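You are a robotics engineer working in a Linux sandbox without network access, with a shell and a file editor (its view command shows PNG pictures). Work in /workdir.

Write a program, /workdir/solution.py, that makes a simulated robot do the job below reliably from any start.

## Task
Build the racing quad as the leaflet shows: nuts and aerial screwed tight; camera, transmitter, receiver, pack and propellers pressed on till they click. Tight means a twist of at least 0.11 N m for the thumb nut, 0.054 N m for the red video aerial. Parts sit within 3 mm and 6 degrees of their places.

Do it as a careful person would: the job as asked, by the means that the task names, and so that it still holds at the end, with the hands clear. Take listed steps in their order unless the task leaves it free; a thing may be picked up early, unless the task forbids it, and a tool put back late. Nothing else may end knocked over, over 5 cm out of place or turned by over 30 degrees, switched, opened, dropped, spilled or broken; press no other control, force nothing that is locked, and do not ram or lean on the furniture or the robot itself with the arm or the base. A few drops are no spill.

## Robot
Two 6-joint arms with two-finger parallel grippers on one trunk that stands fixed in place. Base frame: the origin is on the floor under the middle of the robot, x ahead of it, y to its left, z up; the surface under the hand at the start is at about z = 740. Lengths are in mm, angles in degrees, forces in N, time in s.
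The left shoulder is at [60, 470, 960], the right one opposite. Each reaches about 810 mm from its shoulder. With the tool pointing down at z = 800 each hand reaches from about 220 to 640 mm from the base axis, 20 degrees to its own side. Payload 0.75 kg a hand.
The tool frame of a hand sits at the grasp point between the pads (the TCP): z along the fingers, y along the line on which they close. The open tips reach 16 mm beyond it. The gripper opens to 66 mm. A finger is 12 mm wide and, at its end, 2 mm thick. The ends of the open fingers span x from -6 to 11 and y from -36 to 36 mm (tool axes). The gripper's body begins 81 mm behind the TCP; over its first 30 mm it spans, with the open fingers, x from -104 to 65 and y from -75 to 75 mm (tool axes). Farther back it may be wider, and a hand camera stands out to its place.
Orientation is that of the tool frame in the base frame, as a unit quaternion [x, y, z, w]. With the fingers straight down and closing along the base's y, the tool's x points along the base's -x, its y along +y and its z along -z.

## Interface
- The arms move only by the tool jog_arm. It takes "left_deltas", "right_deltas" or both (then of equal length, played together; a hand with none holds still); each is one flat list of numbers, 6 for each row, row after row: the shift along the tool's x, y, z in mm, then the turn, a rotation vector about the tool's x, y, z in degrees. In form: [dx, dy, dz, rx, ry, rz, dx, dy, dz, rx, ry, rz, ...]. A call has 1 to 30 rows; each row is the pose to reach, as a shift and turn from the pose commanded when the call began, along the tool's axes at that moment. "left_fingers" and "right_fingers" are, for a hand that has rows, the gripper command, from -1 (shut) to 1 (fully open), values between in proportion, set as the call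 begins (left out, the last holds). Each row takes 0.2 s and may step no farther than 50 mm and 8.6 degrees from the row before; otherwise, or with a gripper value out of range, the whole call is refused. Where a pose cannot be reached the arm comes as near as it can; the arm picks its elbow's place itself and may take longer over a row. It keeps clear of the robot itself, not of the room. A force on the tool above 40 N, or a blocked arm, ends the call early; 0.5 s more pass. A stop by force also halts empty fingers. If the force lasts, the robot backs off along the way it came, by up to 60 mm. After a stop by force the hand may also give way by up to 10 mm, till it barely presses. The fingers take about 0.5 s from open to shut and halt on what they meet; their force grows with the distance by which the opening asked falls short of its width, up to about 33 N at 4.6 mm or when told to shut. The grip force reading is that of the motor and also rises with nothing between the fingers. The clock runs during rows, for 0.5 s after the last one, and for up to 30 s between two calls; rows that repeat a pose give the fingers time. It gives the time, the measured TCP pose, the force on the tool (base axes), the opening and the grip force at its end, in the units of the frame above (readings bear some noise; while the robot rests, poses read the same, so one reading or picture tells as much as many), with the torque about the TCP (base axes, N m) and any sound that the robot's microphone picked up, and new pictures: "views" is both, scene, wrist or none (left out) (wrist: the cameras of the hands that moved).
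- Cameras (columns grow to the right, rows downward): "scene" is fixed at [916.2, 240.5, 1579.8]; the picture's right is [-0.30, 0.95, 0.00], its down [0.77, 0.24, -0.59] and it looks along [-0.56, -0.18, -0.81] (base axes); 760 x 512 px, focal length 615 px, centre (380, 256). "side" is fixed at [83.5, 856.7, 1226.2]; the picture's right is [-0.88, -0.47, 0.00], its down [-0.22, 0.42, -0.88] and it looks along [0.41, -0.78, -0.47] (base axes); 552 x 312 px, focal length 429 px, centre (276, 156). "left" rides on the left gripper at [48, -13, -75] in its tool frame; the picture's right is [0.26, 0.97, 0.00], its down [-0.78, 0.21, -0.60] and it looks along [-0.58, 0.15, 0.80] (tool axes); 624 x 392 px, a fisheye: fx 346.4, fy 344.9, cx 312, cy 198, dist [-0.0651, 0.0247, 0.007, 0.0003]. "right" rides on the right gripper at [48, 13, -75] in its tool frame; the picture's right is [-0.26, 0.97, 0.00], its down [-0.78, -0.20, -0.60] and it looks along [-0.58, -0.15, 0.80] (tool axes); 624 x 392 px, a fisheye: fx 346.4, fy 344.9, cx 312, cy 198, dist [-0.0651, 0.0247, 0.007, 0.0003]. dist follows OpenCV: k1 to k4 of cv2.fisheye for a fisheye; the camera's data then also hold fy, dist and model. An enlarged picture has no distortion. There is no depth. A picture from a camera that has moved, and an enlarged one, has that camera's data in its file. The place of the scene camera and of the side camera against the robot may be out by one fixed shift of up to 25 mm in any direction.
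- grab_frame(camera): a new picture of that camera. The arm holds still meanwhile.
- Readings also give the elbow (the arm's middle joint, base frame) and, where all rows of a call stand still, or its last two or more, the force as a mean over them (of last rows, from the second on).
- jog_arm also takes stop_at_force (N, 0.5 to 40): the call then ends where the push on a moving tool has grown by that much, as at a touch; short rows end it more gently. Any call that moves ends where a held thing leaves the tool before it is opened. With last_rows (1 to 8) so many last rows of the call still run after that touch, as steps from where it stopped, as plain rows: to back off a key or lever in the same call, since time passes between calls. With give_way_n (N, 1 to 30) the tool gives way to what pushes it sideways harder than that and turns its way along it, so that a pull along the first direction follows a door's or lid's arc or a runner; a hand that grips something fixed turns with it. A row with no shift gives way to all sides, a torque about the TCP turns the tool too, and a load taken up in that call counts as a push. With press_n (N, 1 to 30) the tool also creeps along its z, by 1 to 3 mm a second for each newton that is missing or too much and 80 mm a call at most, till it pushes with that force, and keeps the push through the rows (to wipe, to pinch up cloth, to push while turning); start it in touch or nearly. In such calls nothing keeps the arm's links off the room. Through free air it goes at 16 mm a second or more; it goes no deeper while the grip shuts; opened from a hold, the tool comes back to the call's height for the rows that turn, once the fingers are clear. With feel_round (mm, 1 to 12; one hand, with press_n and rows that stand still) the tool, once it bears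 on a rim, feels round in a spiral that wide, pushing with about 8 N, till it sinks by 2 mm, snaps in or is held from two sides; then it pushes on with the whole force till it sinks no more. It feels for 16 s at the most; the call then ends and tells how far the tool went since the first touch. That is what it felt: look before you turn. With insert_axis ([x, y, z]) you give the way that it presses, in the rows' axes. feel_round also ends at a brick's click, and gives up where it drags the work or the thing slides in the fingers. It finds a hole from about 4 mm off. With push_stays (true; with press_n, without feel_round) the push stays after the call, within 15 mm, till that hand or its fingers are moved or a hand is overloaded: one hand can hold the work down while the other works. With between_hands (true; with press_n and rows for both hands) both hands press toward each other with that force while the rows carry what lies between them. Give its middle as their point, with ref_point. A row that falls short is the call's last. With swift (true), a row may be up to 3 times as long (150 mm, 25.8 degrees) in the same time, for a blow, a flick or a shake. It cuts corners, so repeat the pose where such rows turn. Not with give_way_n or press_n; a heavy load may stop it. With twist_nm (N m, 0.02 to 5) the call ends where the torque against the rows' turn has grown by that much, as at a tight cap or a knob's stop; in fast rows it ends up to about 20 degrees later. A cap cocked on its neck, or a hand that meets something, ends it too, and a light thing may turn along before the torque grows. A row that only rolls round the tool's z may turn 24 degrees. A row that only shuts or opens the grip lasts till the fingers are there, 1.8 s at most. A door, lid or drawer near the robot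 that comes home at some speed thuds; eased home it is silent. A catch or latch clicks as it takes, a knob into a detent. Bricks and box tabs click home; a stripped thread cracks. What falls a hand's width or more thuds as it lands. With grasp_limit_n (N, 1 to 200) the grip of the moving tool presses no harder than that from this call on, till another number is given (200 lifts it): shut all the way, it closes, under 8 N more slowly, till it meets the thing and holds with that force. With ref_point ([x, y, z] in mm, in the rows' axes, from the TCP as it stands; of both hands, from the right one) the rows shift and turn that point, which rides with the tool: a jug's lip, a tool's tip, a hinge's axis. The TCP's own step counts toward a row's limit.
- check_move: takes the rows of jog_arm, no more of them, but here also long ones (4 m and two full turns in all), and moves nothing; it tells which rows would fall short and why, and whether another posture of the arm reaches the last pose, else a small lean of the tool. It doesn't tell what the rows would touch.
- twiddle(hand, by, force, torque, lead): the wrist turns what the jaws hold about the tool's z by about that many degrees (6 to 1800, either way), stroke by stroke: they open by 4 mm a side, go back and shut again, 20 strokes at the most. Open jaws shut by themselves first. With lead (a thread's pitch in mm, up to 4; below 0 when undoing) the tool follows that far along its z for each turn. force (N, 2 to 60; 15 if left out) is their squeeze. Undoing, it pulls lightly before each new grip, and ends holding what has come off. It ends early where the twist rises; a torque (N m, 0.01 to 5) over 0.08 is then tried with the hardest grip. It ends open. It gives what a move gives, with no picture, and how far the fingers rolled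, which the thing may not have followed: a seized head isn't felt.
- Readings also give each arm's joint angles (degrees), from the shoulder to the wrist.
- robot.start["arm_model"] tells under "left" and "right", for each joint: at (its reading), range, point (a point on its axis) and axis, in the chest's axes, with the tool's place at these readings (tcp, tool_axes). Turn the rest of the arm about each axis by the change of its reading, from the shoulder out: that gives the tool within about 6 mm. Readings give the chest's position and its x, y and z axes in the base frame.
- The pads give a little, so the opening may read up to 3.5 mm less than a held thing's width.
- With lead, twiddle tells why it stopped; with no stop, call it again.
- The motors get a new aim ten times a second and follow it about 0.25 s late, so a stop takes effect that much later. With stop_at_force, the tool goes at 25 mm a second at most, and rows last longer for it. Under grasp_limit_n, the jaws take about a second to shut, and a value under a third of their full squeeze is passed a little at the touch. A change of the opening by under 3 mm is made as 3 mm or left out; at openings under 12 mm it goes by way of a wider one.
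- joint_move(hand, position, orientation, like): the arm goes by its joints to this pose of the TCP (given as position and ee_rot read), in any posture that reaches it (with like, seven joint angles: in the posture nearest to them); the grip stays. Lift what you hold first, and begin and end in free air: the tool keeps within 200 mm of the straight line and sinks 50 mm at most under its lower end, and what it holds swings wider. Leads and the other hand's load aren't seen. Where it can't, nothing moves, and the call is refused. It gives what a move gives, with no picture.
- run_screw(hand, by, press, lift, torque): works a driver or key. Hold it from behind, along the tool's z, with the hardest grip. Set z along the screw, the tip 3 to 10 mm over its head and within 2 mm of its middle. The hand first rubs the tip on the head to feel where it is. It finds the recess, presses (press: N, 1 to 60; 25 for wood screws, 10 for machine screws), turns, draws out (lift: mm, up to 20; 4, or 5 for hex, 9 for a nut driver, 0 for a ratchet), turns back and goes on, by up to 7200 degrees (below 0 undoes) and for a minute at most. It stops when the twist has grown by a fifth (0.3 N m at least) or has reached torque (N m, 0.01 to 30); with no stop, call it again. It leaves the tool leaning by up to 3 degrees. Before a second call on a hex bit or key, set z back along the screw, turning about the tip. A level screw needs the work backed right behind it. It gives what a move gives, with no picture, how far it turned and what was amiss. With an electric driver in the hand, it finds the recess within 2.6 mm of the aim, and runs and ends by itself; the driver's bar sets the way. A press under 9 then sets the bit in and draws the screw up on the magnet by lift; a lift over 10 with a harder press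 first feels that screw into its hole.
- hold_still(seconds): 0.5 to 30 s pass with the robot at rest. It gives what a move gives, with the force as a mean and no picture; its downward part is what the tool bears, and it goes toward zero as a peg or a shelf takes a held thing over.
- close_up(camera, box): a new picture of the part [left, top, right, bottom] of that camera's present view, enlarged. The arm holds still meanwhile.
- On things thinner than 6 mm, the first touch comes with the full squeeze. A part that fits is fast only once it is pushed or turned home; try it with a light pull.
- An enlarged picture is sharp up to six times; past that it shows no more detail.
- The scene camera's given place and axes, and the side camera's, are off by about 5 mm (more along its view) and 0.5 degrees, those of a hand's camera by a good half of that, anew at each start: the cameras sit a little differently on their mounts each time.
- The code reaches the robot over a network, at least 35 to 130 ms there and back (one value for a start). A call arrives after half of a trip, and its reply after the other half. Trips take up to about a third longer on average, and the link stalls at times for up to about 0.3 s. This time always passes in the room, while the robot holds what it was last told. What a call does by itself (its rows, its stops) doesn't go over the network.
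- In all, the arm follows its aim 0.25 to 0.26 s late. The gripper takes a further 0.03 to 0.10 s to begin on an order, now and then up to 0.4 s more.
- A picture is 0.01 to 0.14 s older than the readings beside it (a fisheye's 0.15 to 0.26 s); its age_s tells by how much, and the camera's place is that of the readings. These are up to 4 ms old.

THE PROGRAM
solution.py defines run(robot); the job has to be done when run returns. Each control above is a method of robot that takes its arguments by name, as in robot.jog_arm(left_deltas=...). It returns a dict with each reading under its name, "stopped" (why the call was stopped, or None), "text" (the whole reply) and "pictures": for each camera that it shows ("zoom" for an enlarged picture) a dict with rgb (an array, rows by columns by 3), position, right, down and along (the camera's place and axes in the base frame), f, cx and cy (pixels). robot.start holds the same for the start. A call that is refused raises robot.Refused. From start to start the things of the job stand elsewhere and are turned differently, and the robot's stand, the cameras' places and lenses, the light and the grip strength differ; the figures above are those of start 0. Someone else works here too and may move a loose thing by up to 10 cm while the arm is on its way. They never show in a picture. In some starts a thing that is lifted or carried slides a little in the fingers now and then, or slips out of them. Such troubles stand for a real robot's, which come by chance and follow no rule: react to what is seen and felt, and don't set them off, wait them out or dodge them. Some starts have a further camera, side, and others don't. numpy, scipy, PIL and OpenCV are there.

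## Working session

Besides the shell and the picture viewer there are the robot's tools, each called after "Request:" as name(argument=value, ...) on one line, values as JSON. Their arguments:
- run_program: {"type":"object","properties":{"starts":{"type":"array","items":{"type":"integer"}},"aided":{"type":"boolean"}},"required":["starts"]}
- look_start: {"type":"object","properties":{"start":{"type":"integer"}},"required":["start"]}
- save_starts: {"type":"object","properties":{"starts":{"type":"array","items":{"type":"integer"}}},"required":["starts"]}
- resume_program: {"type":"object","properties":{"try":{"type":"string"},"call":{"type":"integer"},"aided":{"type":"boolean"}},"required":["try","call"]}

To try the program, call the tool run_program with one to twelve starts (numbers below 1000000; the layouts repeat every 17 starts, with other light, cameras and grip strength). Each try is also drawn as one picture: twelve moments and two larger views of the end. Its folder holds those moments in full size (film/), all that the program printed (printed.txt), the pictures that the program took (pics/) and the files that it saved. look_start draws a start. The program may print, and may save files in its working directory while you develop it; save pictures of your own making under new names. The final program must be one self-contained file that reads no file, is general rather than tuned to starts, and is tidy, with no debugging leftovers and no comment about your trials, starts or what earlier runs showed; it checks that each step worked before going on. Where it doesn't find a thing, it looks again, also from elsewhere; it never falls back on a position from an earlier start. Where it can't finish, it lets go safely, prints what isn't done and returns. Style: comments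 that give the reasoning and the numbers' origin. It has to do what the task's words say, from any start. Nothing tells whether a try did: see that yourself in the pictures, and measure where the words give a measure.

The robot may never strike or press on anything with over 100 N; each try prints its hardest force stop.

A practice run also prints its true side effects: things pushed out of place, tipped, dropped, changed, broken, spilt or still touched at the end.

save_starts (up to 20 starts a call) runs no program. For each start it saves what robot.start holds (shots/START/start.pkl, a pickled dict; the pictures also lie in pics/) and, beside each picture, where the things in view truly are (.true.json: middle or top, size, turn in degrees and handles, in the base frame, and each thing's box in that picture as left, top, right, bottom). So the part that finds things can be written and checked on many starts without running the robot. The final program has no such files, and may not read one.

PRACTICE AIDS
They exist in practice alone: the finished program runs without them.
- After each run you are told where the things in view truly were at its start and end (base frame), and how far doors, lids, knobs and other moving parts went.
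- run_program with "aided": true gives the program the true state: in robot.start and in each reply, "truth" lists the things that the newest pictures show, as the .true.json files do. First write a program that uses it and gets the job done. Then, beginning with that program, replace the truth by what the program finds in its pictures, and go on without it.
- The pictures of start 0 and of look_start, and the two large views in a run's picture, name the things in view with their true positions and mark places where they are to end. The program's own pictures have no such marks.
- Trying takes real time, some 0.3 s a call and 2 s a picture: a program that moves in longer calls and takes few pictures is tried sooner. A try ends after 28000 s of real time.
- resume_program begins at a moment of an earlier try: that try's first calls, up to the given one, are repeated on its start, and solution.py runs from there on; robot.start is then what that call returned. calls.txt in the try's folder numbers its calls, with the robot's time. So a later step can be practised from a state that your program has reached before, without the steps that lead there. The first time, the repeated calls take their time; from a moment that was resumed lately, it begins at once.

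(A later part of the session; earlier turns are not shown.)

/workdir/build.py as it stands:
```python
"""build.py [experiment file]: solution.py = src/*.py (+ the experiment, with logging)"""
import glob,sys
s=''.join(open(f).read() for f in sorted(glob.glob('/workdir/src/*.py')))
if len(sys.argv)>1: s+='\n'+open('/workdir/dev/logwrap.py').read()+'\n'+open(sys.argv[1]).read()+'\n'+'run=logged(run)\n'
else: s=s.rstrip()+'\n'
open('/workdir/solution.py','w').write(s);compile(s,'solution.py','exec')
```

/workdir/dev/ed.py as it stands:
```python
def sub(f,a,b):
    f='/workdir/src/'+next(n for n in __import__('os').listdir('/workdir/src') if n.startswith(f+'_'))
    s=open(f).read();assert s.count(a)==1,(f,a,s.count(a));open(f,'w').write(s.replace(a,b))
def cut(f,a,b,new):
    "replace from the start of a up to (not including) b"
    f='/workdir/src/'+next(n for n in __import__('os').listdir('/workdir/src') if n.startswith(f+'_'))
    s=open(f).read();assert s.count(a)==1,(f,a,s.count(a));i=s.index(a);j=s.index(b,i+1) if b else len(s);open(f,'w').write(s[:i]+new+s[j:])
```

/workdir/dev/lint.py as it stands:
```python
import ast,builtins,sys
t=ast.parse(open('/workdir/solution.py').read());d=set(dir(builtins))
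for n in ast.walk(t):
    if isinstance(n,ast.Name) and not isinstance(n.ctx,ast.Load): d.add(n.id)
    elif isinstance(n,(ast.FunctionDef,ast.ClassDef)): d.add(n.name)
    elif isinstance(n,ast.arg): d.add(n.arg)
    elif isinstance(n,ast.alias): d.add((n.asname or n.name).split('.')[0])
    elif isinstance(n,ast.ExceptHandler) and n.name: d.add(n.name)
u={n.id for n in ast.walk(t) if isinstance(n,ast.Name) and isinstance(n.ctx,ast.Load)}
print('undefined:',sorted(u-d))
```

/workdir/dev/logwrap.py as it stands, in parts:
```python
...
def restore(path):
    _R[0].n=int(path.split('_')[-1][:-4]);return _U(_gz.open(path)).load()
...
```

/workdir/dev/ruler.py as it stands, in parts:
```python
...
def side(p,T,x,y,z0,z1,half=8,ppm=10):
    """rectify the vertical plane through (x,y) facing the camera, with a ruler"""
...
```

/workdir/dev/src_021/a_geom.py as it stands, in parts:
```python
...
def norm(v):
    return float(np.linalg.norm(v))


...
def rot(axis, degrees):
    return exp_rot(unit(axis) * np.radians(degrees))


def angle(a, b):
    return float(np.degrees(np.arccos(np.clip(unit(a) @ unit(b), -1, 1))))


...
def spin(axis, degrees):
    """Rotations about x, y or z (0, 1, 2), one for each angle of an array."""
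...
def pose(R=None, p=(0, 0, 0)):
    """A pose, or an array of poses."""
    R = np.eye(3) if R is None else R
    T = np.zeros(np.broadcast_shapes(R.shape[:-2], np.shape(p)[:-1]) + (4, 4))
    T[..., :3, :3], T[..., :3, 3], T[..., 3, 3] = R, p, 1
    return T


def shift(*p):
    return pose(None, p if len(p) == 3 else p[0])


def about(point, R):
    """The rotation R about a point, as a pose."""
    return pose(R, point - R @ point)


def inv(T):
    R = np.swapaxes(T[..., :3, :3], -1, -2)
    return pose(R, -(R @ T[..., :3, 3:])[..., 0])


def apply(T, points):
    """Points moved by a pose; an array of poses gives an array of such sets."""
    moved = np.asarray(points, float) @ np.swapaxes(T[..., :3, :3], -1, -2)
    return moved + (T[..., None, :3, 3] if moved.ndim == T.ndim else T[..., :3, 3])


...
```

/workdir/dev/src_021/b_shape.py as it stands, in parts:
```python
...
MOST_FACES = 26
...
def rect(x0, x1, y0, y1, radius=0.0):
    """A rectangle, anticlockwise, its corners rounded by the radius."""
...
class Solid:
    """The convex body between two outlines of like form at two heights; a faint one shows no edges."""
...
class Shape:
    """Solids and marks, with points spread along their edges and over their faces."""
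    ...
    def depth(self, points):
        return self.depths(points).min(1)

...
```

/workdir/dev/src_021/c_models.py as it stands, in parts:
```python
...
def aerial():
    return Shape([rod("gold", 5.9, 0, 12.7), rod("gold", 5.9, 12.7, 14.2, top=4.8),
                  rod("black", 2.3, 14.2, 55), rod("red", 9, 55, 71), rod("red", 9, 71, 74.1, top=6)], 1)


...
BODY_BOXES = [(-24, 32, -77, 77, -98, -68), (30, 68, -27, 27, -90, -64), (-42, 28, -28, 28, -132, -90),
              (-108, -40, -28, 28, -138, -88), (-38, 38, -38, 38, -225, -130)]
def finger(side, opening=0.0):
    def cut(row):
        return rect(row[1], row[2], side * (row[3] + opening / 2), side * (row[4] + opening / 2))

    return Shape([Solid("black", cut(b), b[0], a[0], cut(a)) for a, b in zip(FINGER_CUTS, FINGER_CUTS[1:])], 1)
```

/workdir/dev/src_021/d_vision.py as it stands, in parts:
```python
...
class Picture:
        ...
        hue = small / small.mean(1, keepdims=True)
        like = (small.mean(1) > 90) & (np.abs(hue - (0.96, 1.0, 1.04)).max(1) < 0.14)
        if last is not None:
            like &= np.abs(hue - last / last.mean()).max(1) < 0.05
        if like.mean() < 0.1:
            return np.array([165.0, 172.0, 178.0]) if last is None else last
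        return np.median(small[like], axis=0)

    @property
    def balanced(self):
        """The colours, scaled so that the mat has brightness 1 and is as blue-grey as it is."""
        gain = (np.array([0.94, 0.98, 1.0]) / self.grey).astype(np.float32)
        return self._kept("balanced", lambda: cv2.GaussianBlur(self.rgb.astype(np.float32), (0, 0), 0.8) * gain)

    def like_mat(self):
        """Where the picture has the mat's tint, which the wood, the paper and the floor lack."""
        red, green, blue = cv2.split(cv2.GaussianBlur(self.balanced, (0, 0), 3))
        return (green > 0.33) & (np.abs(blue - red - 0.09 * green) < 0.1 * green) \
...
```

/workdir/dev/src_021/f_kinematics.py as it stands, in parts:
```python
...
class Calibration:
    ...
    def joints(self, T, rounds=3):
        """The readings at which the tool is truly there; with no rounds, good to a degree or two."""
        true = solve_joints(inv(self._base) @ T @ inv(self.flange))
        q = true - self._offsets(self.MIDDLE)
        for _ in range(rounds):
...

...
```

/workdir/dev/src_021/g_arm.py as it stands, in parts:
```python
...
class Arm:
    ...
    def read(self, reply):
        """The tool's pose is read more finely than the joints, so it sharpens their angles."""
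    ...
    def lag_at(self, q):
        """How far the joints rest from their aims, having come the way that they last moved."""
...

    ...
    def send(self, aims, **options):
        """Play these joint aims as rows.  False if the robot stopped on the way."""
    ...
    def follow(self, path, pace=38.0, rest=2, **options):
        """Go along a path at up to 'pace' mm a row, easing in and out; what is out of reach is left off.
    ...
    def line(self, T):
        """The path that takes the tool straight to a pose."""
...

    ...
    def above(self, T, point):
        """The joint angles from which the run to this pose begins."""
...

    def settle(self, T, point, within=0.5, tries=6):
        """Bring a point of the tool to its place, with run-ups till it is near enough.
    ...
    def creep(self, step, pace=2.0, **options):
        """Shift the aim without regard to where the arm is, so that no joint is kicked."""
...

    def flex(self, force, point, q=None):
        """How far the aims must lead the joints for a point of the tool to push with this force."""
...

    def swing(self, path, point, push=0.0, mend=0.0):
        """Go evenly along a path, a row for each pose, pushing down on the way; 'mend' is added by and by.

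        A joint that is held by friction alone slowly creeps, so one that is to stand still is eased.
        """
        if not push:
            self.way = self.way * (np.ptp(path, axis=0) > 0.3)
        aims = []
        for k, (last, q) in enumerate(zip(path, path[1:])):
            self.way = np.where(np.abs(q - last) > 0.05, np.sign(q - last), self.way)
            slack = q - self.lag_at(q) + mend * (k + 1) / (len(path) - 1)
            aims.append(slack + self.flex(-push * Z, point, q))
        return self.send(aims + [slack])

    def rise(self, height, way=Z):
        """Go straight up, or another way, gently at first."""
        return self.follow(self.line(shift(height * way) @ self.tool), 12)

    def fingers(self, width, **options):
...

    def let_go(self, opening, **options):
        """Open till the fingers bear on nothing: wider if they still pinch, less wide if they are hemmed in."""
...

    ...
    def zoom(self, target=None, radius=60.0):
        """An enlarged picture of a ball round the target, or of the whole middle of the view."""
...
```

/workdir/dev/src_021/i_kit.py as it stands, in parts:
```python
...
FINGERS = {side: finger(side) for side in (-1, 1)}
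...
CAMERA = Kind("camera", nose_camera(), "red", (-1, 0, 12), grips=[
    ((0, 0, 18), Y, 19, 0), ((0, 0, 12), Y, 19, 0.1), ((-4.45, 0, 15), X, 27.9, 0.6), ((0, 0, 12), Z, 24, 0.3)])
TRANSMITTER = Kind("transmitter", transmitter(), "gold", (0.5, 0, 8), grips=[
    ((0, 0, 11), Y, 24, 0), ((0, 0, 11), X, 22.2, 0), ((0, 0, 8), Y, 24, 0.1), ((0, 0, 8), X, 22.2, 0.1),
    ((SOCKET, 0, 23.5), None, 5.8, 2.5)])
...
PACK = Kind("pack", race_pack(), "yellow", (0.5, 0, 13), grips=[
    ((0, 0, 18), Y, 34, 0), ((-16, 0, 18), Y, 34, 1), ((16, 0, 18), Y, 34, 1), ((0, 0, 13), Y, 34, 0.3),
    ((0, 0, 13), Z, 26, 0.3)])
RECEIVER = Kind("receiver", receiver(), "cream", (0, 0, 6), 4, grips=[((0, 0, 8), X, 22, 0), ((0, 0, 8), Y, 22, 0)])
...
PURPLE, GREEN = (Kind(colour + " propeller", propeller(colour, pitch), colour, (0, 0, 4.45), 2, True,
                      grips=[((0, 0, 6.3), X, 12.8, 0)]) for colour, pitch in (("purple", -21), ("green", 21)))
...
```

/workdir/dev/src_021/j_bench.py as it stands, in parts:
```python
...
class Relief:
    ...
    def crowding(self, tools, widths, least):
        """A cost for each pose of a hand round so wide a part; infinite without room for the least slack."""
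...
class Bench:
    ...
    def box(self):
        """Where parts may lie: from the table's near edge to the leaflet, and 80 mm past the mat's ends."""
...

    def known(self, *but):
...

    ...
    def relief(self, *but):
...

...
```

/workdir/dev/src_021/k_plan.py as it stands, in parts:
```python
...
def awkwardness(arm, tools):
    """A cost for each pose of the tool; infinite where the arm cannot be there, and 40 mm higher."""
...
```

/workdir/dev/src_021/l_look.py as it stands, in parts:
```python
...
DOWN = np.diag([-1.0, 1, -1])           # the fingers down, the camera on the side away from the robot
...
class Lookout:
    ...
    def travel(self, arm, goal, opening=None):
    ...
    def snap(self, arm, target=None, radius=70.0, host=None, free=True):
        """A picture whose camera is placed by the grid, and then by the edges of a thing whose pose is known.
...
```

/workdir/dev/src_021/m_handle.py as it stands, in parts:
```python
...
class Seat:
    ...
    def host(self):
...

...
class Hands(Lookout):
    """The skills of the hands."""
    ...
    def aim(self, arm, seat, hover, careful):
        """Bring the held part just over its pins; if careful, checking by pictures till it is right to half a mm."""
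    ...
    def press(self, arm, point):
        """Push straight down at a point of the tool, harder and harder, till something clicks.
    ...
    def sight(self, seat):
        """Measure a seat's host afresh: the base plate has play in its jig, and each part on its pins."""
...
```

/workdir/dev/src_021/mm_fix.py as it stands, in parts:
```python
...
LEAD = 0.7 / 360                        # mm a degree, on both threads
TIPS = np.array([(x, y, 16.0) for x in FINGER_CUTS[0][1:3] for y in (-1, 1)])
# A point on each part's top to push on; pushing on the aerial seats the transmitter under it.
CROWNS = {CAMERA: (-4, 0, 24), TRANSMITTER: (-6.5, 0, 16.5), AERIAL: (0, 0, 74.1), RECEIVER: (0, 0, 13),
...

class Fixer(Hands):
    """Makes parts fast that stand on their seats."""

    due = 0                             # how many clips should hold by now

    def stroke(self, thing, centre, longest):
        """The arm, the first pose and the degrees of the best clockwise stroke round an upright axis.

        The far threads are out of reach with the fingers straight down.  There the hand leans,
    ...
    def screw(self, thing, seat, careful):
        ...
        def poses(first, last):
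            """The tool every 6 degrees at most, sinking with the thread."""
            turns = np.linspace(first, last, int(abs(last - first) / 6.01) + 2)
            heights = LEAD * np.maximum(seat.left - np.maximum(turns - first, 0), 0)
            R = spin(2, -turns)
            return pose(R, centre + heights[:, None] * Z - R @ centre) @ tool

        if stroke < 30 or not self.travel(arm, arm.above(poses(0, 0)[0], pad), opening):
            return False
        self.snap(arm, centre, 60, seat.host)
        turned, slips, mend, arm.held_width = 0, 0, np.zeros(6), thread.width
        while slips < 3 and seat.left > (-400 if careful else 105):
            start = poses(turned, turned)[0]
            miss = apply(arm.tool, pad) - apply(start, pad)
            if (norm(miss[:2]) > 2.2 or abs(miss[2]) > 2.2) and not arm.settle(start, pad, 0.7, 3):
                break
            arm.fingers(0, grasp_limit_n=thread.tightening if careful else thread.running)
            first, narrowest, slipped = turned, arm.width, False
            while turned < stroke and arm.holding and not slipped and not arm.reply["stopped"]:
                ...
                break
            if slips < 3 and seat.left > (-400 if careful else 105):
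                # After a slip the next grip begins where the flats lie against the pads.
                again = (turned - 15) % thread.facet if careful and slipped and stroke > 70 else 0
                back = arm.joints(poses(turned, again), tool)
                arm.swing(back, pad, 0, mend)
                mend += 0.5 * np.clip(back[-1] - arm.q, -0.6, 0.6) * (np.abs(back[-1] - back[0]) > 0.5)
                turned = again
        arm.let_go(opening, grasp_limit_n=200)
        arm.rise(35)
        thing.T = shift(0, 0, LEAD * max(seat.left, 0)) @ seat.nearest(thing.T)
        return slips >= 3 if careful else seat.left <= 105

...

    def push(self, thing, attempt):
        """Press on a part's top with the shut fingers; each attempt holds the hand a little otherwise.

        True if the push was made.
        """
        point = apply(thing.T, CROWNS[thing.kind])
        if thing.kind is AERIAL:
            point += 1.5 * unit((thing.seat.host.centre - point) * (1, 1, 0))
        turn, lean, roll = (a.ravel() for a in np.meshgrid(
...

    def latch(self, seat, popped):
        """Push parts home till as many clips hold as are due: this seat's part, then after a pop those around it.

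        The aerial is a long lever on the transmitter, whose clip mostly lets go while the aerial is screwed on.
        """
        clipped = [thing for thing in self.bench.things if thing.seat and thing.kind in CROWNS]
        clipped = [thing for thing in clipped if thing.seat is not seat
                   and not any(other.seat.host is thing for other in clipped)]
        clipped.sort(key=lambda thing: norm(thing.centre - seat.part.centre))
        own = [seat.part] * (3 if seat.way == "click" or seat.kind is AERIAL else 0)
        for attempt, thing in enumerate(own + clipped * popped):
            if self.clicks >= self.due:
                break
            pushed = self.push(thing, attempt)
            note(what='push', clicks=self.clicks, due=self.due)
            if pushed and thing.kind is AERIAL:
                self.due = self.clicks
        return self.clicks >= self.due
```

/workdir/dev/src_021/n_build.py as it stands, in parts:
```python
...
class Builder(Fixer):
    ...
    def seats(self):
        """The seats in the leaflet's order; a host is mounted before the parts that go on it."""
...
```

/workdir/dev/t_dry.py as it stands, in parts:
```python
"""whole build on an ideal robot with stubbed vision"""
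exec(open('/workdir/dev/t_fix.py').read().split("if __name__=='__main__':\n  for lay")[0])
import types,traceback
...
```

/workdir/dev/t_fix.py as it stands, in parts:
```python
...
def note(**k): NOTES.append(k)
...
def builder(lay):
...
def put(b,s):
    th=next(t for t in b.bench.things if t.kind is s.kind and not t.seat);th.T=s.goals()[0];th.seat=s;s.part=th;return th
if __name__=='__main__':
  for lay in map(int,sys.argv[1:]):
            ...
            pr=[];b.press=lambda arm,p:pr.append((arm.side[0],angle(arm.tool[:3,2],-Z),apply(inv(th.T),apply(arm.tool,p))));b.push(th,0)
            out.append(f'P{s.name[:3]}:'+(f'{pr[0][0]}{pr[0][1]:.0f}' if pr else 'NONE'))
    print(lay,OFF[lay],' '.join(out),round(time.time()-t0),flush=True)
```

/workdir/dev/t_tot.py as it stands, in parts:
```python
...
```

```bash
cd /workdir && cat > exp/direct.py <<'EOF'
SHUT=Shape(FINGERS[1].solids+FINGERS[-1].solids+[Solid("black", rect(*box[:4]), *box[4:]) for box in BODY_BOXES],6)
def direct_pose(b,vtx,crowns=((0,-10,13.9),(0,10,13.9),(7,-10,13.9),(7,10,13.9),(-6,-9,16.5),(-6,9,16.5))):
    things=[t for t in b.bench.known(vtx) if norm(t.centre-vtx.centre)<170]
    pts=np.concatenate([apply(t.T,np.r_[t.shape.edge_points,t.shape.face_points]) for t in things]+[apply(vtx.T,vtx.shape.edge_points[vtx.shape.edge_points[:,2]>17])])
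    pts=pts[(pts[:,2]>vtx.T[2,3]+12)&(np.linalg.norm(pts-vtx.centre,axis=1)<130)];pts=pts[np.unique((pts/2).round(),axis=0,return_index=True)[1]].astype(np.float32)
    turn,lean,roll=(a.ravel() for a in np.meshgrid(np.arange(0,360,10),(22,32,42,50,58),np.arange(0,360,20)))
    R=spin(2,turn)@spin(1,lean)@spin(2,roll)@DOWN
    shares=np.exp(-(R[:,2]@TIPS.T)/0.5);touch=shares@TIPS/shares.sum(1,keepdims=True);best=(np.inf,)
    for crown in crowns:
        point=apply(vtx.T,crown);tools=pose(R,point-(R@touch[...,None])[...,0])
        for arm in b.arms:
            c=awkwardness(arm,tools)
            for k in np.nonzero(c<9)[0]:
                if c[k]>best[0]: continue
                P=apply(inv(tools[k]),pts);d=(P@SHUT.planes[:,:,:3].reshape(-1,3).T.astype(np.float32)+SHUT.planes[:,:,3].ravel()).reshape(len(P),-1,MOST_FACES).max(2).min()
                cost=c[k]+2*max(3.5-d,0)+100*(d<1)
                if cost<best[0]: best=(cost,arm,tools[k],touch[k],point,d,crown)
    return best
EOF
cat > dev/t_x.py <<'EOF'
exec(open('/workdir/dev/t_fix.py').read().split("if __name__")[0])
exec(open('/workdir/exp/direct.py').read())
for lay in (12,9,0,2,6,1):
    b,r=builder(lay);seats=b.seats();t0=time.time()
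    for s in seats[:16]: put(b,s)
    x=direct_pose(b,seats[6].part)
    print(lay,round(x[0],1),len(x)>1 and (x[1].side,x[2][:3,2].round(2),x[2][:3,1].round(2),round(float(x[5]),1),x[6]),round(time.time()-t0))
EOF
python3 dev/t_x.py
```

```text
12 1.4 ('right', array([ 0.  ,  0.67, -0.74]), array([0.17, 0.73, 0.66]), 3.6, (7, -10, 13.9)) 78
9 1.5 ('right', array([ 0.23,  0.63, -0.74]), array([0.09, 0.75, 0.66]), 3.6, (7, -10, 13.9)) 52
0 0.9 ('left', array([-0.  , -0.53, -0.85]), array([ 0.17,  0.84, -0.52]), 3.6, (7, 10, 13.9)) 92
2 1.1 ('right', array([ 0.  ,  0.53, -0.85]), array([-0.17,  0.84,  0.52]), 3.6, (7, -10, 13.9)) 123
6 0.7 ('right', array([-0.18,  0.5 , -0.85]), array([-0.12,  0.84,  0.52]), 3.6, (7, -10, 13.9)) 75
1 1.4 ('right', array([ 0.23,  0.63, -0.74]), array([0.09, 0.75, 0.66]), 3.6, (7, -10, 13.9)) 61
```

```bash
cd /workdir && cat > exp/vt_lib.py <<'EOF'
def st(b,tag):
    arm=next((a for a in b.arms if a not in b.parked),b.arms[1]);T={x['name']:x for x in arm.reply.get('truth',[])}
    f=lambda x:x and f"{x['centre'][0]:.0f},{x['centre'][1]:.0f},{x['centre'][2]:.0f} y{x['yaw']:.0f} t{x['tilt']}"
    print(f"\n{arm.robot.n} {tag} F{arm.force.round().astype(int)} tw{arm.twist:.2f} V {f(T.get('video transmitter'))} A {f(T.get('red video aerial'))} T {f(T.get('top plate'))} c{b.clicks}",end=' ')
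def press_v(b,arm,point,forces=(8,15,21,27),keep=False):
    rest,last,clicks=arm.aim.copy(),0.0,arm.clicks
    for force in forces:
        arm.send([rest+arm.flex(-f*Z,point) for f in (*np.linspace(last,force,5)[1:],force,force)]);last=force;st(b,f'press{force}')
        if arm.clicks>clicks or arm.reply['stopped']: break
    if not keep and not arm.reply['stopped']: arm.send([rest+arm.flex(-f*Z,point) for f in np.linspace(last,0,4)[1:]]);st(b,'eased')
    return rest
def direct(b,vtx):
    cost,arm,tool,touch,point,d,crown=direct_pose(b,vtx,((7,-10,13.9),(7,10,13.9)))
    back=-tool[:3,2];hover=shift(5*back)@tool
    b.travel(arm,arm.joints(shift(45*back)@tool),22);b.snap(arm,point,70,vtx.seat.host);arm.fingers(0)
    arm.follow(arm.line(hover),10);st(b,f'hover miss {(apply(arm.tool,touch)-apply(hover,touch)).round(1)}')
    arm.creep(point-apply(arm.tool,touch)-Z);st(b,f'crept {(apply(arm.tool,touch)-point).round(1)}')
    arm.zoom(point,50)
    press_v(b,arm,touch,(8,15,21,27,32));arm.rise(40,back);st(b,'off')
def grab(b,aerial):
    seat=aerial.seat;centre=apply(seat.host.T,seat.at[:3,3])+63*Z
    arm,tool,_=b.stroke(aerial,centre,45);tool=about(centre,rot(Z,-20))@tool;pad=apply(inv(tool),centre)
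    b.travel(arm,arm.above(tool,pad),30);b.snap(arm,centre-40*Z,90,seat.host.seat.host);arm.settle(tool,pad,.5,4);st(b,'open')
    arm.fingers(0,grasp_limit_n=200);st(b,'shut');return arm,pad
def nudge(b,arm,pad,T,tag):
    arm.send([arm.aim+(arm.joints(T@arm.tool)-arm.joints(arm.tool))*s for s in (.33,.67,1,1)]);st(b,tag)
EOF
cat > exp/v1.py <<'EOF'
def run(robot):
    b,seats=restore('/workdir/runs/022_start12/ckpt_304.pkl');aerial,vtx=seats[15].part,seats[6].part
    b.sight(seats[6]);c0=b.clicks;st(b,'start')
    direct(b,vtx)
    if b.clicks>c0: return print('DIRECT WORKED')
    arm,pad=grab(b,aerial);press_v(b,arm,pad,(10,20),True)
    for t in (2,2,2,2,-4,-4):
        if b.clicks>c0: break
        nudge(b,arm,pad,about(apply(arm.tool,pad),rot(Z,t)),f'turn{t}')
    for d in (2*X,-4*X,2*X+2*Y,-4*Y,2*Y):
        if b.clicks>c0: break
        nudge(b,arm,pad,shift(d),f'shift{d}')
    arm.let_go(30);st(b,'let go');arm.rise(35);st(b,'end')
EOF
cat exp/direct.py exp/vt_lib.py exp/v1.py > exp/_v.py; python3 build.py exp/_v.py && python3 dev/lint.py
```

```text
undefined: []
```

Request:
resume_program(try="022_start12", call=304, aided=true)

```text
start 12: the program ran to its end; ended at 781 s after 15 calls; force stops 0; side effects: none; picture: runs/023_start12/film.png
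truly, at the start (base frame, mm): motor arm middle [318.0, 193.0, 756.0], turned -91.0 degrees; motor arm middle [494.0, 131.0, 765.0], turned 30.0 degrees; motor arm middle [446.0, 246.0, 768.0], turned -90.0 degrees; motor arm middle [488.0, 246.0, 768.0], turned -90.0 degrees; speed controller middle [367.0, 29.0, 753.0], turned 113.0 degrees; flight controller middle [601.0, 109.0, 753.0], turned 167.0 degrees; top plate middle [570.0, 254.0, 763.0], turned 0.0 degrees; nose camera middle [568.0, 48.0, 758.0], turned 77.0 degrees; video transmitter middle [306.0, -87.0, 752.0], turned -97.0 degrees; thumb nut middle [403.0, -248.0, 754.0], turned 43.0 degrees; thumb nut middle [368.0, -92.0, 754.0], turned 8.0 degrees; thumb nut middle [613.0, -187.0, 754.0], turned -142.0 degrees; thumb nut middle [604.0, -133.0, 754.0], turned -54.0 degrees; satellite receiver middle [539.0, -131.0, 755.0], turned -166.0 degrees; yellow race pack middle [471.0, -181.0, 762.0], turned -137.0 degrees; red video aerial middle [560.0, -320.0, 786.0], turned -90.0 degrees
truly, at the end (base frame, mm): motor arm middle [318.0, 193.0, 756.0], turned -91.0 degrees; motor arm middle [494.0, 131.0, 765.0], turned 30.0 degrees; motor arm middle [446.0, 246.0, 768.0], turned -90.0 degrees; motor arm middle [488.0, 246.0, 768.0], turned -90.0 degrees; speed controller middle [367.0, 29.0, 753.0], turned 113.0 degrees; flight controller middle [601.0, 109.0, 753.0], turned 168.0 degrees; top plate middle [480.0, -50.0, 793.0], turned -92.0 degrees; nose camera middle [567.0, 48.0, 758.0], turned 77.0 degrees; video transmitter middle [552.0, -53.0, 772.0], turned -93.0 degrees; thumb nut middle [403.0, -248.0, 754.0], turned 43.0 degrees; thumb nut middle [368.0, -92.0, 754.0], turned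 8.0 degrees; thumb nut middle [613.0, -187.0, 754.0], turned -142.0 degrees; thumb nut middle [604.0, -133.0, 754.0], turned -54.0 degrees; satellite receiver middle [539.0, -131.0, 755.0], turned -166.0 degrees; yellow race pack middle [471.0, -181.0, 762.0], turned -137.0 degrees; red video aerial middle [556.0, -53.0, 813.0], turned -154.0 degrees

309 start F[-3 -3  0] tw0.01 V 552,-54,771 y-93 t0 A 556,-54,813 y-154 t0 T 480,-50,793 y-92 t0 c0 
313 hover miss [ 0.4 -0.2  0.3] F[-4 -2  0] tw0.02 V 552,-54,771 y-93 t0 A 556,-54,813 y-154 t0 T 480,-50,793 y-92 t0 c0 
314 crept [ 1.3 -0.9  1.1] F[-4 -2  2] tw0.00 V 552,-53,771 y-93 t0 A 556,-54,813 y-154 t0 T 480,-50,793 y-92 t0 c0 
316 press8 F[-3 -3 10] tw-0.08 V 552,-53,771 y-93 t0 A 556,-53,813 y-154 t0 T 480,-50,793 y-92 t0 c0 [317] snap 
317 press15 F[-1 -1 15] tw-0.07 V 552,-53,771 y-93 t1 A 557,-53,813 y-154 t1 T 480,-51,794 y-92 t1 c1 
318 eased F[-1  0  5] tw-0.04 V 552,-53,772 y-93 t1 A 557,-53,813 y-154 t1 T 480,-50,794 y-92 t1 c1 
319 off F[ 5  2 -1] tw0.03 V 552,-53,772 y-93 t0 A 556,-53,813 y-154 t0 T 480,-50,793 y-92 t0 c1 DIRECT WORKED
cpu 9 MB 170
```

```bash
cd /workdir; sed -n 125,195p src/b_shape.py; cat dev/ed.py
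```

```text
        points = t[:, :3] + share[:, None] * (t[:, 3:6] - t[:, :3])
        n1, n2 = t[:, 6:9], t[:, 9:12]
        bend = (n1 * n2).sum(1)
        # An edge is none where it is buried, or where a face of like colour runs on.
        square = (np.abs(bend) < 0.3)[:, None]
        gone = self.depth(points + 0.1 * (n1 + n2)) < 0
        for a, b, colour in ((n1, n2, t[:, 15]), (n2, n1, t[:, 16])):
            depths = self.depths(points + np.where(square, 0.2 * (b - a), 0.1 * (a + b)))
            alike = np.array([s.colours[-1] for s in self.solids]) == colour[:, None]
            gone |= ((depths < 0) & alike).any(1) & (self.depth(points + 0.2 * (a + b)) > 0) \
                & (self.depth(points + 0.2 * (a - b)) > 0)
        keep = np.random.default_rng(0).permutation(np.nonzero(~gone)[0])
        t = t[keep]
        self.edge_row, self.edge_share, self.edge_points = row[keep], share[keep], points[keep]
        self.edge_along, self.edge_out = unit(t[:, 3:6] - t[:, :3]), t[:, 12:15]
        self.edge_normals = np.stack([t[:, 6:9], t[:, 9:12]])
        self.edge_colours, self.edge_bevel = t[:, 15:17].T.astype(int), t[:, 17]
        self.edge_length = (lengths / counts)[row[keep]]
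        self.edge_printed = bend[keep] > 0.9999
        self.edge_sharp = bend[keep] < 0.8

    def _sample_faces(self, step):
        rng, points, normals, colours = np.random.default_rng(0), [], [], []
        for s in self.solids:
            for face, normal, colour in zip(s.faces, s.normals, s.colours):
                v = s.vertices[list(face)]
                a, b = v[1:-1] - v[0], v[2:] - v[0]
                areas = np.linalg.norm(np.cross(a, b), axis=1) / 2
                count = int(areas.sum() / step ** 2 + rng.random())
                k = rng.choice(len(areas), count, p=areas / areas.sum())
                u = np.sort(rng.random((count, 2)), axis=1)
                points.append(v[0] + u[:, :1] * a[k] + (u[:, 1:] - u[:, :1]) * b[k])
                normals += [normal] * count
                colours += [colour] * count
        points, normals, colours = np.concatenate(points), np.array(normals), np.array(colours)
        for m in self.marks:
            colours[m.covers(points)] = m.colour
        keep = rng.permutation(np.nonzero(self.depth(points + 0.1 * normals) > 0)[0])
        self.face_points, self.face_normals = points[keep], normals[keep]
        self.face_colours, self.face_area = colours[keep], step ** 2

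    def depths(self, points):
        """How far each point lies outside each solid, at the least (below 0: inside)."""
        gap = np.linalg.norm(points[:, None] - self.middles, axis=2) - self.radii
        i, k = np.nonzero(gap < 12)
        planes = self.planes[k]
        exact = (np.einsum("nfc,nc->nf", planes[..., :3], points[i]) + planes[..., 3]).max(1)
        gap[i, k] = np.maximum(exact, gap[i, k])
        return gap

    def depth(self, points):
        return self.depths(points).min(1)

    def hides(self, points, eye, margin=-0.12):
        """Which points the solids, grown by the margin, hide from an eye."""
        way = eye - points
        to_middle = self.middles - eye
        along = unit(-way) @ to_middle.T
        near = (to_middle ** 2).sum(1) - along ** 2 < (self.radii + abs(margin)) ** 2
        i, k = np.nonzero(near)
        planes = self.planes[k]
        start = np.einsum("nfc,nc->nf", planes[..., :3], points[i].astype(np.float32))
        rate = np.einsum("nfc,nc->nf", planes[..., :3], way[i].astype(np.float32))
        t = -(start + planes[..., 3] - margin) / np.where(np.abs(rate) < 1e-6, 1e-6, rate)
        enter = np.where(rate <= -1e-6, t, 0).max(1)
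        leave = np.where(rate > -1e-6, t, 1).min(1)
        hidden = np.zeros(len(points), bool)
        hidden[i[enter < leave]] = True
        return hidden


def sub(f,a,b):
    f='/workdir/src/'+next(n for n in __import__('os').listdir('/workdir/src') if n.startswith(f+'_'))
    s=open(f).read();assert s.count(a)==1,(f,a,s.count(a));open(f,'w').write(s.replace(a,b))
def cut(f,a,b,new):
    "replace from the start of a up to (not including) b"
    f='/workdir/src/'+next(n for n in __import__('os').listdir('/workdir/src') if n.startswith(f+'_'))
    s=open(f).read();assert s.count(a)==1,(f,a,s.count(a));i=s.index(a);j=s.index(b,i+1) if b else len(s);open(f,'w').write(s[:i]+new+s[j:])
```

```bash
cd /workdir && cat > /tmp/p.py <<'EOF'
exec(open('/workdir/dev/ed.py').read())
cut('g','    def swing(self','    def rise(self','''    def swing(self, path, point, push):
        """Go evenly along a path, a row for each pose, and push down on the way and at its end."""
        aims = []
        for last, q in zip([path[0], *path], path):
            self.way = np.where(np.abs(q - last) > 0.05, np.sign(q - last), self.way)
            aims.append(q - self.lag_at(q) + self.flex(-push * Z, point, q))
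        return self.send(aims + aims[-1:])

''')
cut('mm','# A point on each part','class Fixer','''# The hand's height wanders by 3 mm, enough to lift the light quad out of its jig; so it bears down while it turns.
BEARING = 7.0
# Points on each part's top to push on.  The transmitter's lie beside the aerial, the best one first.
CROWNS = {CAMERA: [(-4, 0, 24)], RECEIVER: [(0, 0, 13)], PACK: [(0, 0, 26)], PURPLE: [(0, 0, 8.9)], GREEN: [(0, 0, 8.9)],
          TRANSMITTER: [(x, side * y, 13.9) for x, y in ((2.5, 8.3), (5, 8.7), (7.5, 9)) for side in (-1, 1)]}


''')
cut('mm','        turned, slips, mend, arm.held_width','        arm.let_go(opening, grasp_limit_n=200)','''        turned, slips, arm.held_width, end = 0, 0, thread.width, -400 if careful else 105
        while arm.settle(poses(turned, turned)[0], pad, 1.5, 3):
            arm.fingers(0, grasp_limit_n=thread.tightening if careful else thread.running)
            miss = apply(arm.tool, pad) - apply(poses(turned, turned)[0], pad)
            first, narrowest, slipped = turned, arm.width, False
            while turned < stroke and arm.holding and not slipped and not arm.reply["stopped"]:
                step = min(15 if careful else (seat.left - 60) // thread.facet * thread.facet, stroke - turned)
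                arm.swing(arm.joints(shift(0, 0, min(miss[2], 0)) @ poses(turned, turned + step), tool), pad, BEARING)
                turned, narrowest = turned + step, min(narrowest, arm.width)
                seat.left -= step if careful else round(step / thread.facet) * thread.facet
                # Riding over a nut's corner forces the fingers apart, by up to 1 mm.
                slipped = arm.width > narrowest + 0.35 or arm.twist > -tool[2, 2] * thread.load
                note(what='turn', left=seat.left, step=step, twist=arm.twist / -tool[2, 2], width=arm.width, force=arm.force, miss=miss,
                     off=apply(arm.tool, pad) - centre - LEAD * max(seat.left, 0) * Z, slipped=slipped, slips=slips)
                if not careful:
                    break
            slips = (slips * (turned - first <= 45) + 1) * (careful and slipped and seat.left < 0)
            gripped = arm.holding and not arm.reply["stopped"]
            arm.let_go(opening)
            if not gripped or slips >= 3 or seat.left <= end:
                break
            # After a slip the next grip begins where the flats lie against the pads.
            again = (turned - 15) % thread.facet if careful and slipped and stroke > 70 else 0
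            back = arm.joints(shift(0, 0, 20) @ poses(turned, again), tool)
            arm.follow([*back[:-1], arm.above(poses(again, again)[0], pad)], rest=0)
            turned = again
''')
sub('mm','return slips >= 3 if careful else seat.left <= 105','return slips >= 3 if careful else seat.left <= end')
cut('mm','    def push(self','    @property\n    def clicks','''    def pushes(self, thing, crown):
        """Poses of the shut fingers whose lowest tip is on this point of a part: the tips, and each arm's costs."""
        turn, lean, roll = (a.ravel() for a in np.meshgrid(
            np.arange(0, 360, 15), (0, 12, 22, 32, 42, 50), np.arange(0, 360, 30)))
        R = spin(2, turn) @ spin(1, lean) @ spin(2, roll) @ DOWN
        shares = np.exp(-(R[:, 2] @ TIPS.T) / 0.5)
        touch = shares @ TIPS / shares.sum(1, keepdims=True)
        tools = pose(R, apply(thing.T, crown) - (R @ touch[..., None])[..., 0])
        costs = np.array([awkwardness(arm, tools) + 0.5 * (arm in self.parked) for arm in self.arms])
        near = costs.min(0) < costs.min() + 5
        tools, touch, costs = tools[near], touch[near], costs[:, near]
        # The fingers pass under the aerial's head, which a relief cannot tell.
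        riders = [other for other in self.bench.things if other.seat and other.seat.host is thing]
        costs += self.bench.relief(*riders).crowding(shift(0, 0, 2.5) @ tools, np.zeros(len(tools)), 0)
        for rider, k in itertools.product(riders, np.nonzero(np.isfinite(costs).any(0))[0]):
            points = apply(inv(shift(0, 0, 20) @ tools[k]), apply(rider.T, rider.shape.edge_points[:200]))
            points = np.r_[points, points + 20 * tools[k][2, :3]]
            room = min(finger.depth(points).min() for finger in FINGERS.values())
            costs[:, k] += 1.5 * max(3 - room, 0) if room > 1 else np.inf
        return tools, touch, costs

    def push(self, thing, attempt):
        """Press on a part's top with the shut fingers; each attempt holds the hand a little otherwise."""
        choices, rng = [], np.random.default_rng(attempt)
        for crown in CROWNS[thing.kind]:
            tools, touch, costs = self.pushes(thing, crown)
            costs += 0.3 * norm(crown[:2]) + 0.5 * attempt * rng.random(len(tools))
            if np.isfinite(costs).any():
                a, k = np.unravel_index(costs.argmin(), costs.shape)
                choices.append((costs[a, k], self.arms[a], tools[k], touch[k]))
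        if not choices:
            return
        arm, tool, touch = min(choices, key=lambda choice: choice[0])[1:]
        point, hover = apply(tool, touch), shift(0, 0, 4) @ tool
        # A leaning hand comes and goes from the side.
        if not self.travel(arm, arm.above(shift(-45 * tool[:3, 2] * (1, 1, 0)) @ hover, touch), 22):
            return
        self.snap(arm, point, 70, thing)
        arm.fingers(0)
        arm.follow([arm.above(hover, touch)], 16, 0)
        if arm.settle(hover, touch, 0.8, 4):
            arm.creep((point - apply(arm.tool, touch) - Z) * Z)
            self.press(arm, touch)
        arm.rise(45, -tool[:3, 2])

''')
cut('mm','    def latch(self',None,'''    def latch(self, seat, popped):
        """Push parts home till as many clips hold as are due: this seat's part, then after a pop those around it.

        The aerial is a long lever on the transmitter, whose clip mostly lets go while the aerial is screwed on.
        """
        clipped = [thing for thing in self.bench.things if thing.seat and thing.seat.way == "click"]
        clipped.sort(key=lambda thing: norm(thing.centre - seat.part.centre))
        for attempt, thing in enumerate(4 * clipped[:1] + popped * clipped[1:]):
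            if self.clicks >= self.due:
                break
            self.push(thing, attempt)
            note(what='push', clicks=self.clicks, due=self.due)
        return self.clicks >= self.due


''')
EOF
python3 /tmp/p.py && cat > dev/t_x.py <<'EOF'
exec(open('/workdir/dev/t_fix.py').read().split("if __name__")[0])
for lay in (12,9,0,2,6,1,15):
    b,r=builder(lay);seats=b.seats();t0=time.time();out=[]
    for i,s in enumerate(seats):
        th=put(b,s)
        if s.way=='click' and i in(6,7,13,14,16,19) or i==15:
          th=seats[6].part if i==15 else th
          for att in (0,1,2,3) if i==15 else (0,):
            pr=[];b.press=lambda arm,p:pr.append((arm.side[0],arm.tool[:3,2],apply(inv(th.T),apply(arm.tool,p))));b.push(th,att)
            out.append(f'{s.name[:3]}:'+(f'{pr[0][0]}{angle(pr[0][1],-Z):.0f}'+(f'{pr[0][2][:2].round(0)}' if th.kind is TRANSMITTER else '') if pr else 'NONE'))
    print(lay,*out,round(time.time()-t0))
EOF
python3 dev/t_x.py
```

```text
12 tra:r22[ 2. -8.] cam:r0 rec:r0 pac:r12 aer:r42[ 5. -9.] aer:r42[ 5. -9.] aer:r42[ 5. -9.] aer:r42[ 8. -9.] pur:r0 pur:l22 2
9 tra:r32[ 2. -8.] cam:r0 rec:r12 pac:r12 aer:r42[ 8. -9.] aer:r42[ 8. -9.] aer:r42[ 8. -9.] aer:r42[ 8. -9.] pur:r0 pur:l32 2
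0 tra:l22[2. 9.] cam:l0 rec:l0 pac:l0 aer:l42[5. 9.] aer:l42[5. 9.] aer:l42[8. 9.] aer:l42[8. 9.] pur:l0 pur:l12 2
2 tra:r22[ 2. -8.] cam:r0 rec:r0 pac:r12 aer:r42[ 5. -9.] aer:r42[ 5. -9.] aer:r42[ 8. -9.] aer:r42[ 8. -9.] pur:r0 pur:l12 2
6 tra:r22[ 2. -9.] cam:r0 rec:r0 pac:r0 aer:r42[ 8. -9.] aer:r42[ 8. -9.] aer:r42[ 8. -9.] aer:r32[ 5. -9.] pur:r0 pur:r22 4
1 tra:r22[ 2. -8.] cam:r0 rec:r0 pac:r12 aer:r42[ 8. -9.] aer:r42[ 8. -9.] aer:r42[ 8. -9.] aer:r42[ 8. -9.] pur:r0 pur:l42 3
15 tra:r32[ 2. -8.] cam:r0 rec:r12 pac:r12 aer:r42[ 8. -9.] aer:r42[ 8. -9.] aer:r42[ 5. -9.] aer:r42[ 8. -9.] pur:r0 pur:l32 2
```

```bash
cd /workdir && cat > exp/v2.py <<'EOF'
_press=Hands.press
def _p(s,arm,point):
    st(s,f'before press, at {apply(inv(V[0].T),apply(arm.tool,point)).round(1)}');arm.zoom(apply(arm.tool,point),50);press_v(s,arm,point,(8,15,21,27,32))
Hands.press=_p;V=[0]
def run(robot):
    b,seats=restore('/workdir/runs/022_start12/ckpt_304.pkl');aerial,vtx=seats[15].part,seats[6].part;V[0]=vtx
    b.sight(seats[6]);st(b,'start')
    arm,pad=grab(b,aerial);arm.rise(4);st(b,'up');arm.rise(-2.5);st(b,'down');arm.let_go(30);arm.rise(35);st(b,'free')
    b.due=b.clicks+1;print(b.latch(seats[15],False));st(b,'end')
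EOF
cat exp/vt_lib.py exp/v2.py > exp/_v.py; python3 build.py exp/_v.py && python3 dev/lint.py
```

```text
undefined: ['direct_pose']
```

Request:
resume_program(try="022_start12", call=304, aided=true)

```text
start 12: the program ran to its end; ended at 889 s after 77 calls; force stops 0; side effects: none; picture: runs/024_start12/film.png
truly, at the start (base frame, mm): motor arm middle [318.0, 193.0, 756.0], turned -91.0 degrees; motor arm middle [494.0, 131.0, 765.0], turned 30.0 degrees; motor arm middle [446.0, 246.0, 768.0], turned -90.0 degrees; motor arm middle [488.0, 246.0, 768.0], turned -90.0 degrees; speed controller middle [367.0, 29.0, 753.0], turned 113.0 degrees; flight controller middle [601.0, 109.0, 753.0], turned 167.0 degrees; top plate middle [570.0, 254.0, 763.0], turned 0.0 degrees; nose camera middle [568.0, 48.0, 758.0], turned 77.0 degrees; video transmitter middle [306.0, -87.0, 752.0], turned -97.0 degrees; thumb nut middle [403.0, -248.0, 754.0], turned 43.0 degrees; thumb nut middle [368.0, -92.0, 754.0], turned 8.0 degrees; thumb nut middle [613.0, -187.0, 754.0], turned -142.0 degrees; thumb nut middle [604.0, -133.0, 754.0], turned -54.0 degrees; satellite receiver middle [539.0, -131.0, 755.0], turned -166.0 degrees; yellow race pack middle [471.0, -181.0, 762.0], turned -137.0 degrees; red video aerial middle [560.0, -320.0, 786.0], turned -90.0 degrees
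truly, at the end (base frame, mm): motor arm middle [318.0, 193.0, 756.0], turned -91.0 degrees; motor arm middle [494.0, 131.0, 765.0], turned 30.0 degrees; motor arm middle [446.0, 246.0, 768.0], turned -90.0 degrees; motor arm middle [488.0, 246.0, 768.0], turned -90.0 degrees; speed controller middle [367.0, 29.0, 753.0], turned 113.0 degrees; flight controller middle [601.0, 109.0, 753.0], turned 168.0 degrees; top plate middle [480.0, -50.0, 794.0], turned -92.0 degrees; nose camera middle [567.0, 48.0, 758.0], turned 77.0 degrees; video transmitter middle [552.0, -52.0, 773.0], turned -92.0 degrees; thumb nut middle [403.0, -248.0, 754.0], turned 43.0 degrees; thumb nut middle [368.0, -92.0, 754.0], turned 8.0 degrees; thumb nut middle [613.0, -187.0, 754.0], turned -142.0 degrees; thumb nut middle [604.0, -133.0, 754.0], turned -54.0 degrees; satellite receiver middle [539.0, -131.0, 755.0], turned -166.0 degrees; yellow race pack middle [471.0, -181.0, 762.0], turned -137.0 degrees; red video aerial middle [556.0, -52.0, 814.0], turned -153.0 degrees
 t7 A 559,-59,814 y-154 t7 T 482,-51,796 y-92 t3 c0 
334 eased F[ 0 -2  9] tw-0.06 V 553,-54,773 y-93 t6 A 558,-58,814 y-154 t6 T 481,-51,795 y-92 t2 c0 
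341 before press, at [ 4.6 -9.  15.5] F[-1 -1  2] tw0.02 V 552,-53,773 y-92 t1 A 557,-53,814 y-153 t1 T 480,-51,794 y-92 t1 c0 
343 press8 F[-4 -4 11] tw-0.04 V 553,-54,773 y-92 t7 A 558,-58,814 y-153 t7 T 481,-50,795 y-92 t2 c0 
344 press15 F[-2 -2 17] tw-0.03 V 553,-54,773 y-92 t7 A 558,-59,814 y-153 t7 T 481,-51,795 y-92 t2 c0 
345 press21 F[ 1 -1 22] tw-0.04 V 553,-53,772 y-92 t7 A 559,-58,814 y-153 t7 T 482,-51,796 y-92 t2 c0 
346 press27 F[ 3  0 26] tw-0.03 V 553,-54,772 y-92 t7 A 559,-59,814 y-153 t7 T 482,-51,796 y-92 t2 c0 
347 press32 F[ 2  0 27] tw-0.16 V 553,-54,773 y-93 t7 A 558,-59,814 y-153 t7 T 481,-50,796 y-92 t2 c0 
348 eased F[ 1 -1  7] tw-0.06 V 552,-53,773 y-92 t6 A 557,-58,814 y-153 t6 T 480,-50,794 y-92 t1 c0 
359 before press, at [ 5.7 -8.3 15.4] F[-1  0  3] tw0.02 V 552,-52,773 y-92 t1 A 557,-53,814 y-153 t1 T 480,-50,793 y-92 t0 c0 
361 press8 F[-1 -2 10] tw-0.01 V 553,-53,773 y-92 t6 A 558,-58,814 y-153 t6 T 481,-50,795 y-92 t1 c0 
362 press15 F[ 0 -1 16] tw-0.03 V 553,-53,773 y-92 t7 A 558,-58,814 y-153 t7 T 481,-50,795 y-92 t1 c0 
363 press21 F[-1 -1 20] tw-0.00 V 553,-53,773 y-92 t7 A 558,-58,814 y-153 t7 T 481,-50,795 y-92 t2 c0 
364 press27 F[ 4  1 24] tw-0.06 V 553,-53,773 y-92 t7 A 558,-59,814 y-153 t7 T 481,-50,795 y-92 t2 c0 
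365 press32 F[ 1  0 28] tw-0.16 V 553,-53,773 y-93 t8 A 558,-59,814 y-154 t8 T 482,-50,796 y-92 t2 c0 
366 eased F[ 2 -1  7] tw-0.06 V 553,-53,773 y-92 t6 A 558,-57,814 y-153 t6 T 481,-50,794 y-92 t1 c0 
373 before press, at [ 7.8 -9.3 15.3] F[-3 -3  4] tw-0.02 V 552,-52,773 y-92 t1 A 557,-53,814 y-153 t1 T 480,-50,793 y-92 t0 c0 
375 press8 F[ 1 -1 11] tw-0.03 V 553,-53,773 y-92 t7 A 558,-58,814 y-153 t7 T 481,-50,795 y-92 t2 c0 
376 press15 F[ 3  0 16] tw-0.03 V 553,-53,773 y-92 t7 A 558,-58,814 y-153 t7 T 481,-50,795 y-92 t2 c0 
377 press21 F[ 0  0 19] tw-0.10 V 553,-54,773 y-92 t8 A 558,-60,814 y-153 t9 T 481,-50,795 y-92 t2 c0 
378 press27 F[ 2  1 24] tw-0.12 V 553,-54,773 y-92 t9 A 559,-60,814 y-153 t9 T 482,-50,796 y-92 t3 c0 
379 press32 F[ 3  1 27] tw-0.09 V 553,-54,773 y-93 t9 A 559,-60,814 y-154 t9 T 482,-50,797 y-92 t3 c0 
380 eased F[-2 -1  4] tw-0.05 V 552,-53,773 y-92 t7 A 558,-58,814 y-153 t7 T 480,-50,794 y-92 t1 c0 False

381 end F[ 5  3 -1] tw0.02 V 552,-52,773 y-92 t1 A 556,-52,814 y-153 t1 T 480,-50,794 y-92 t1 c0 cpu 5 MB 197
```

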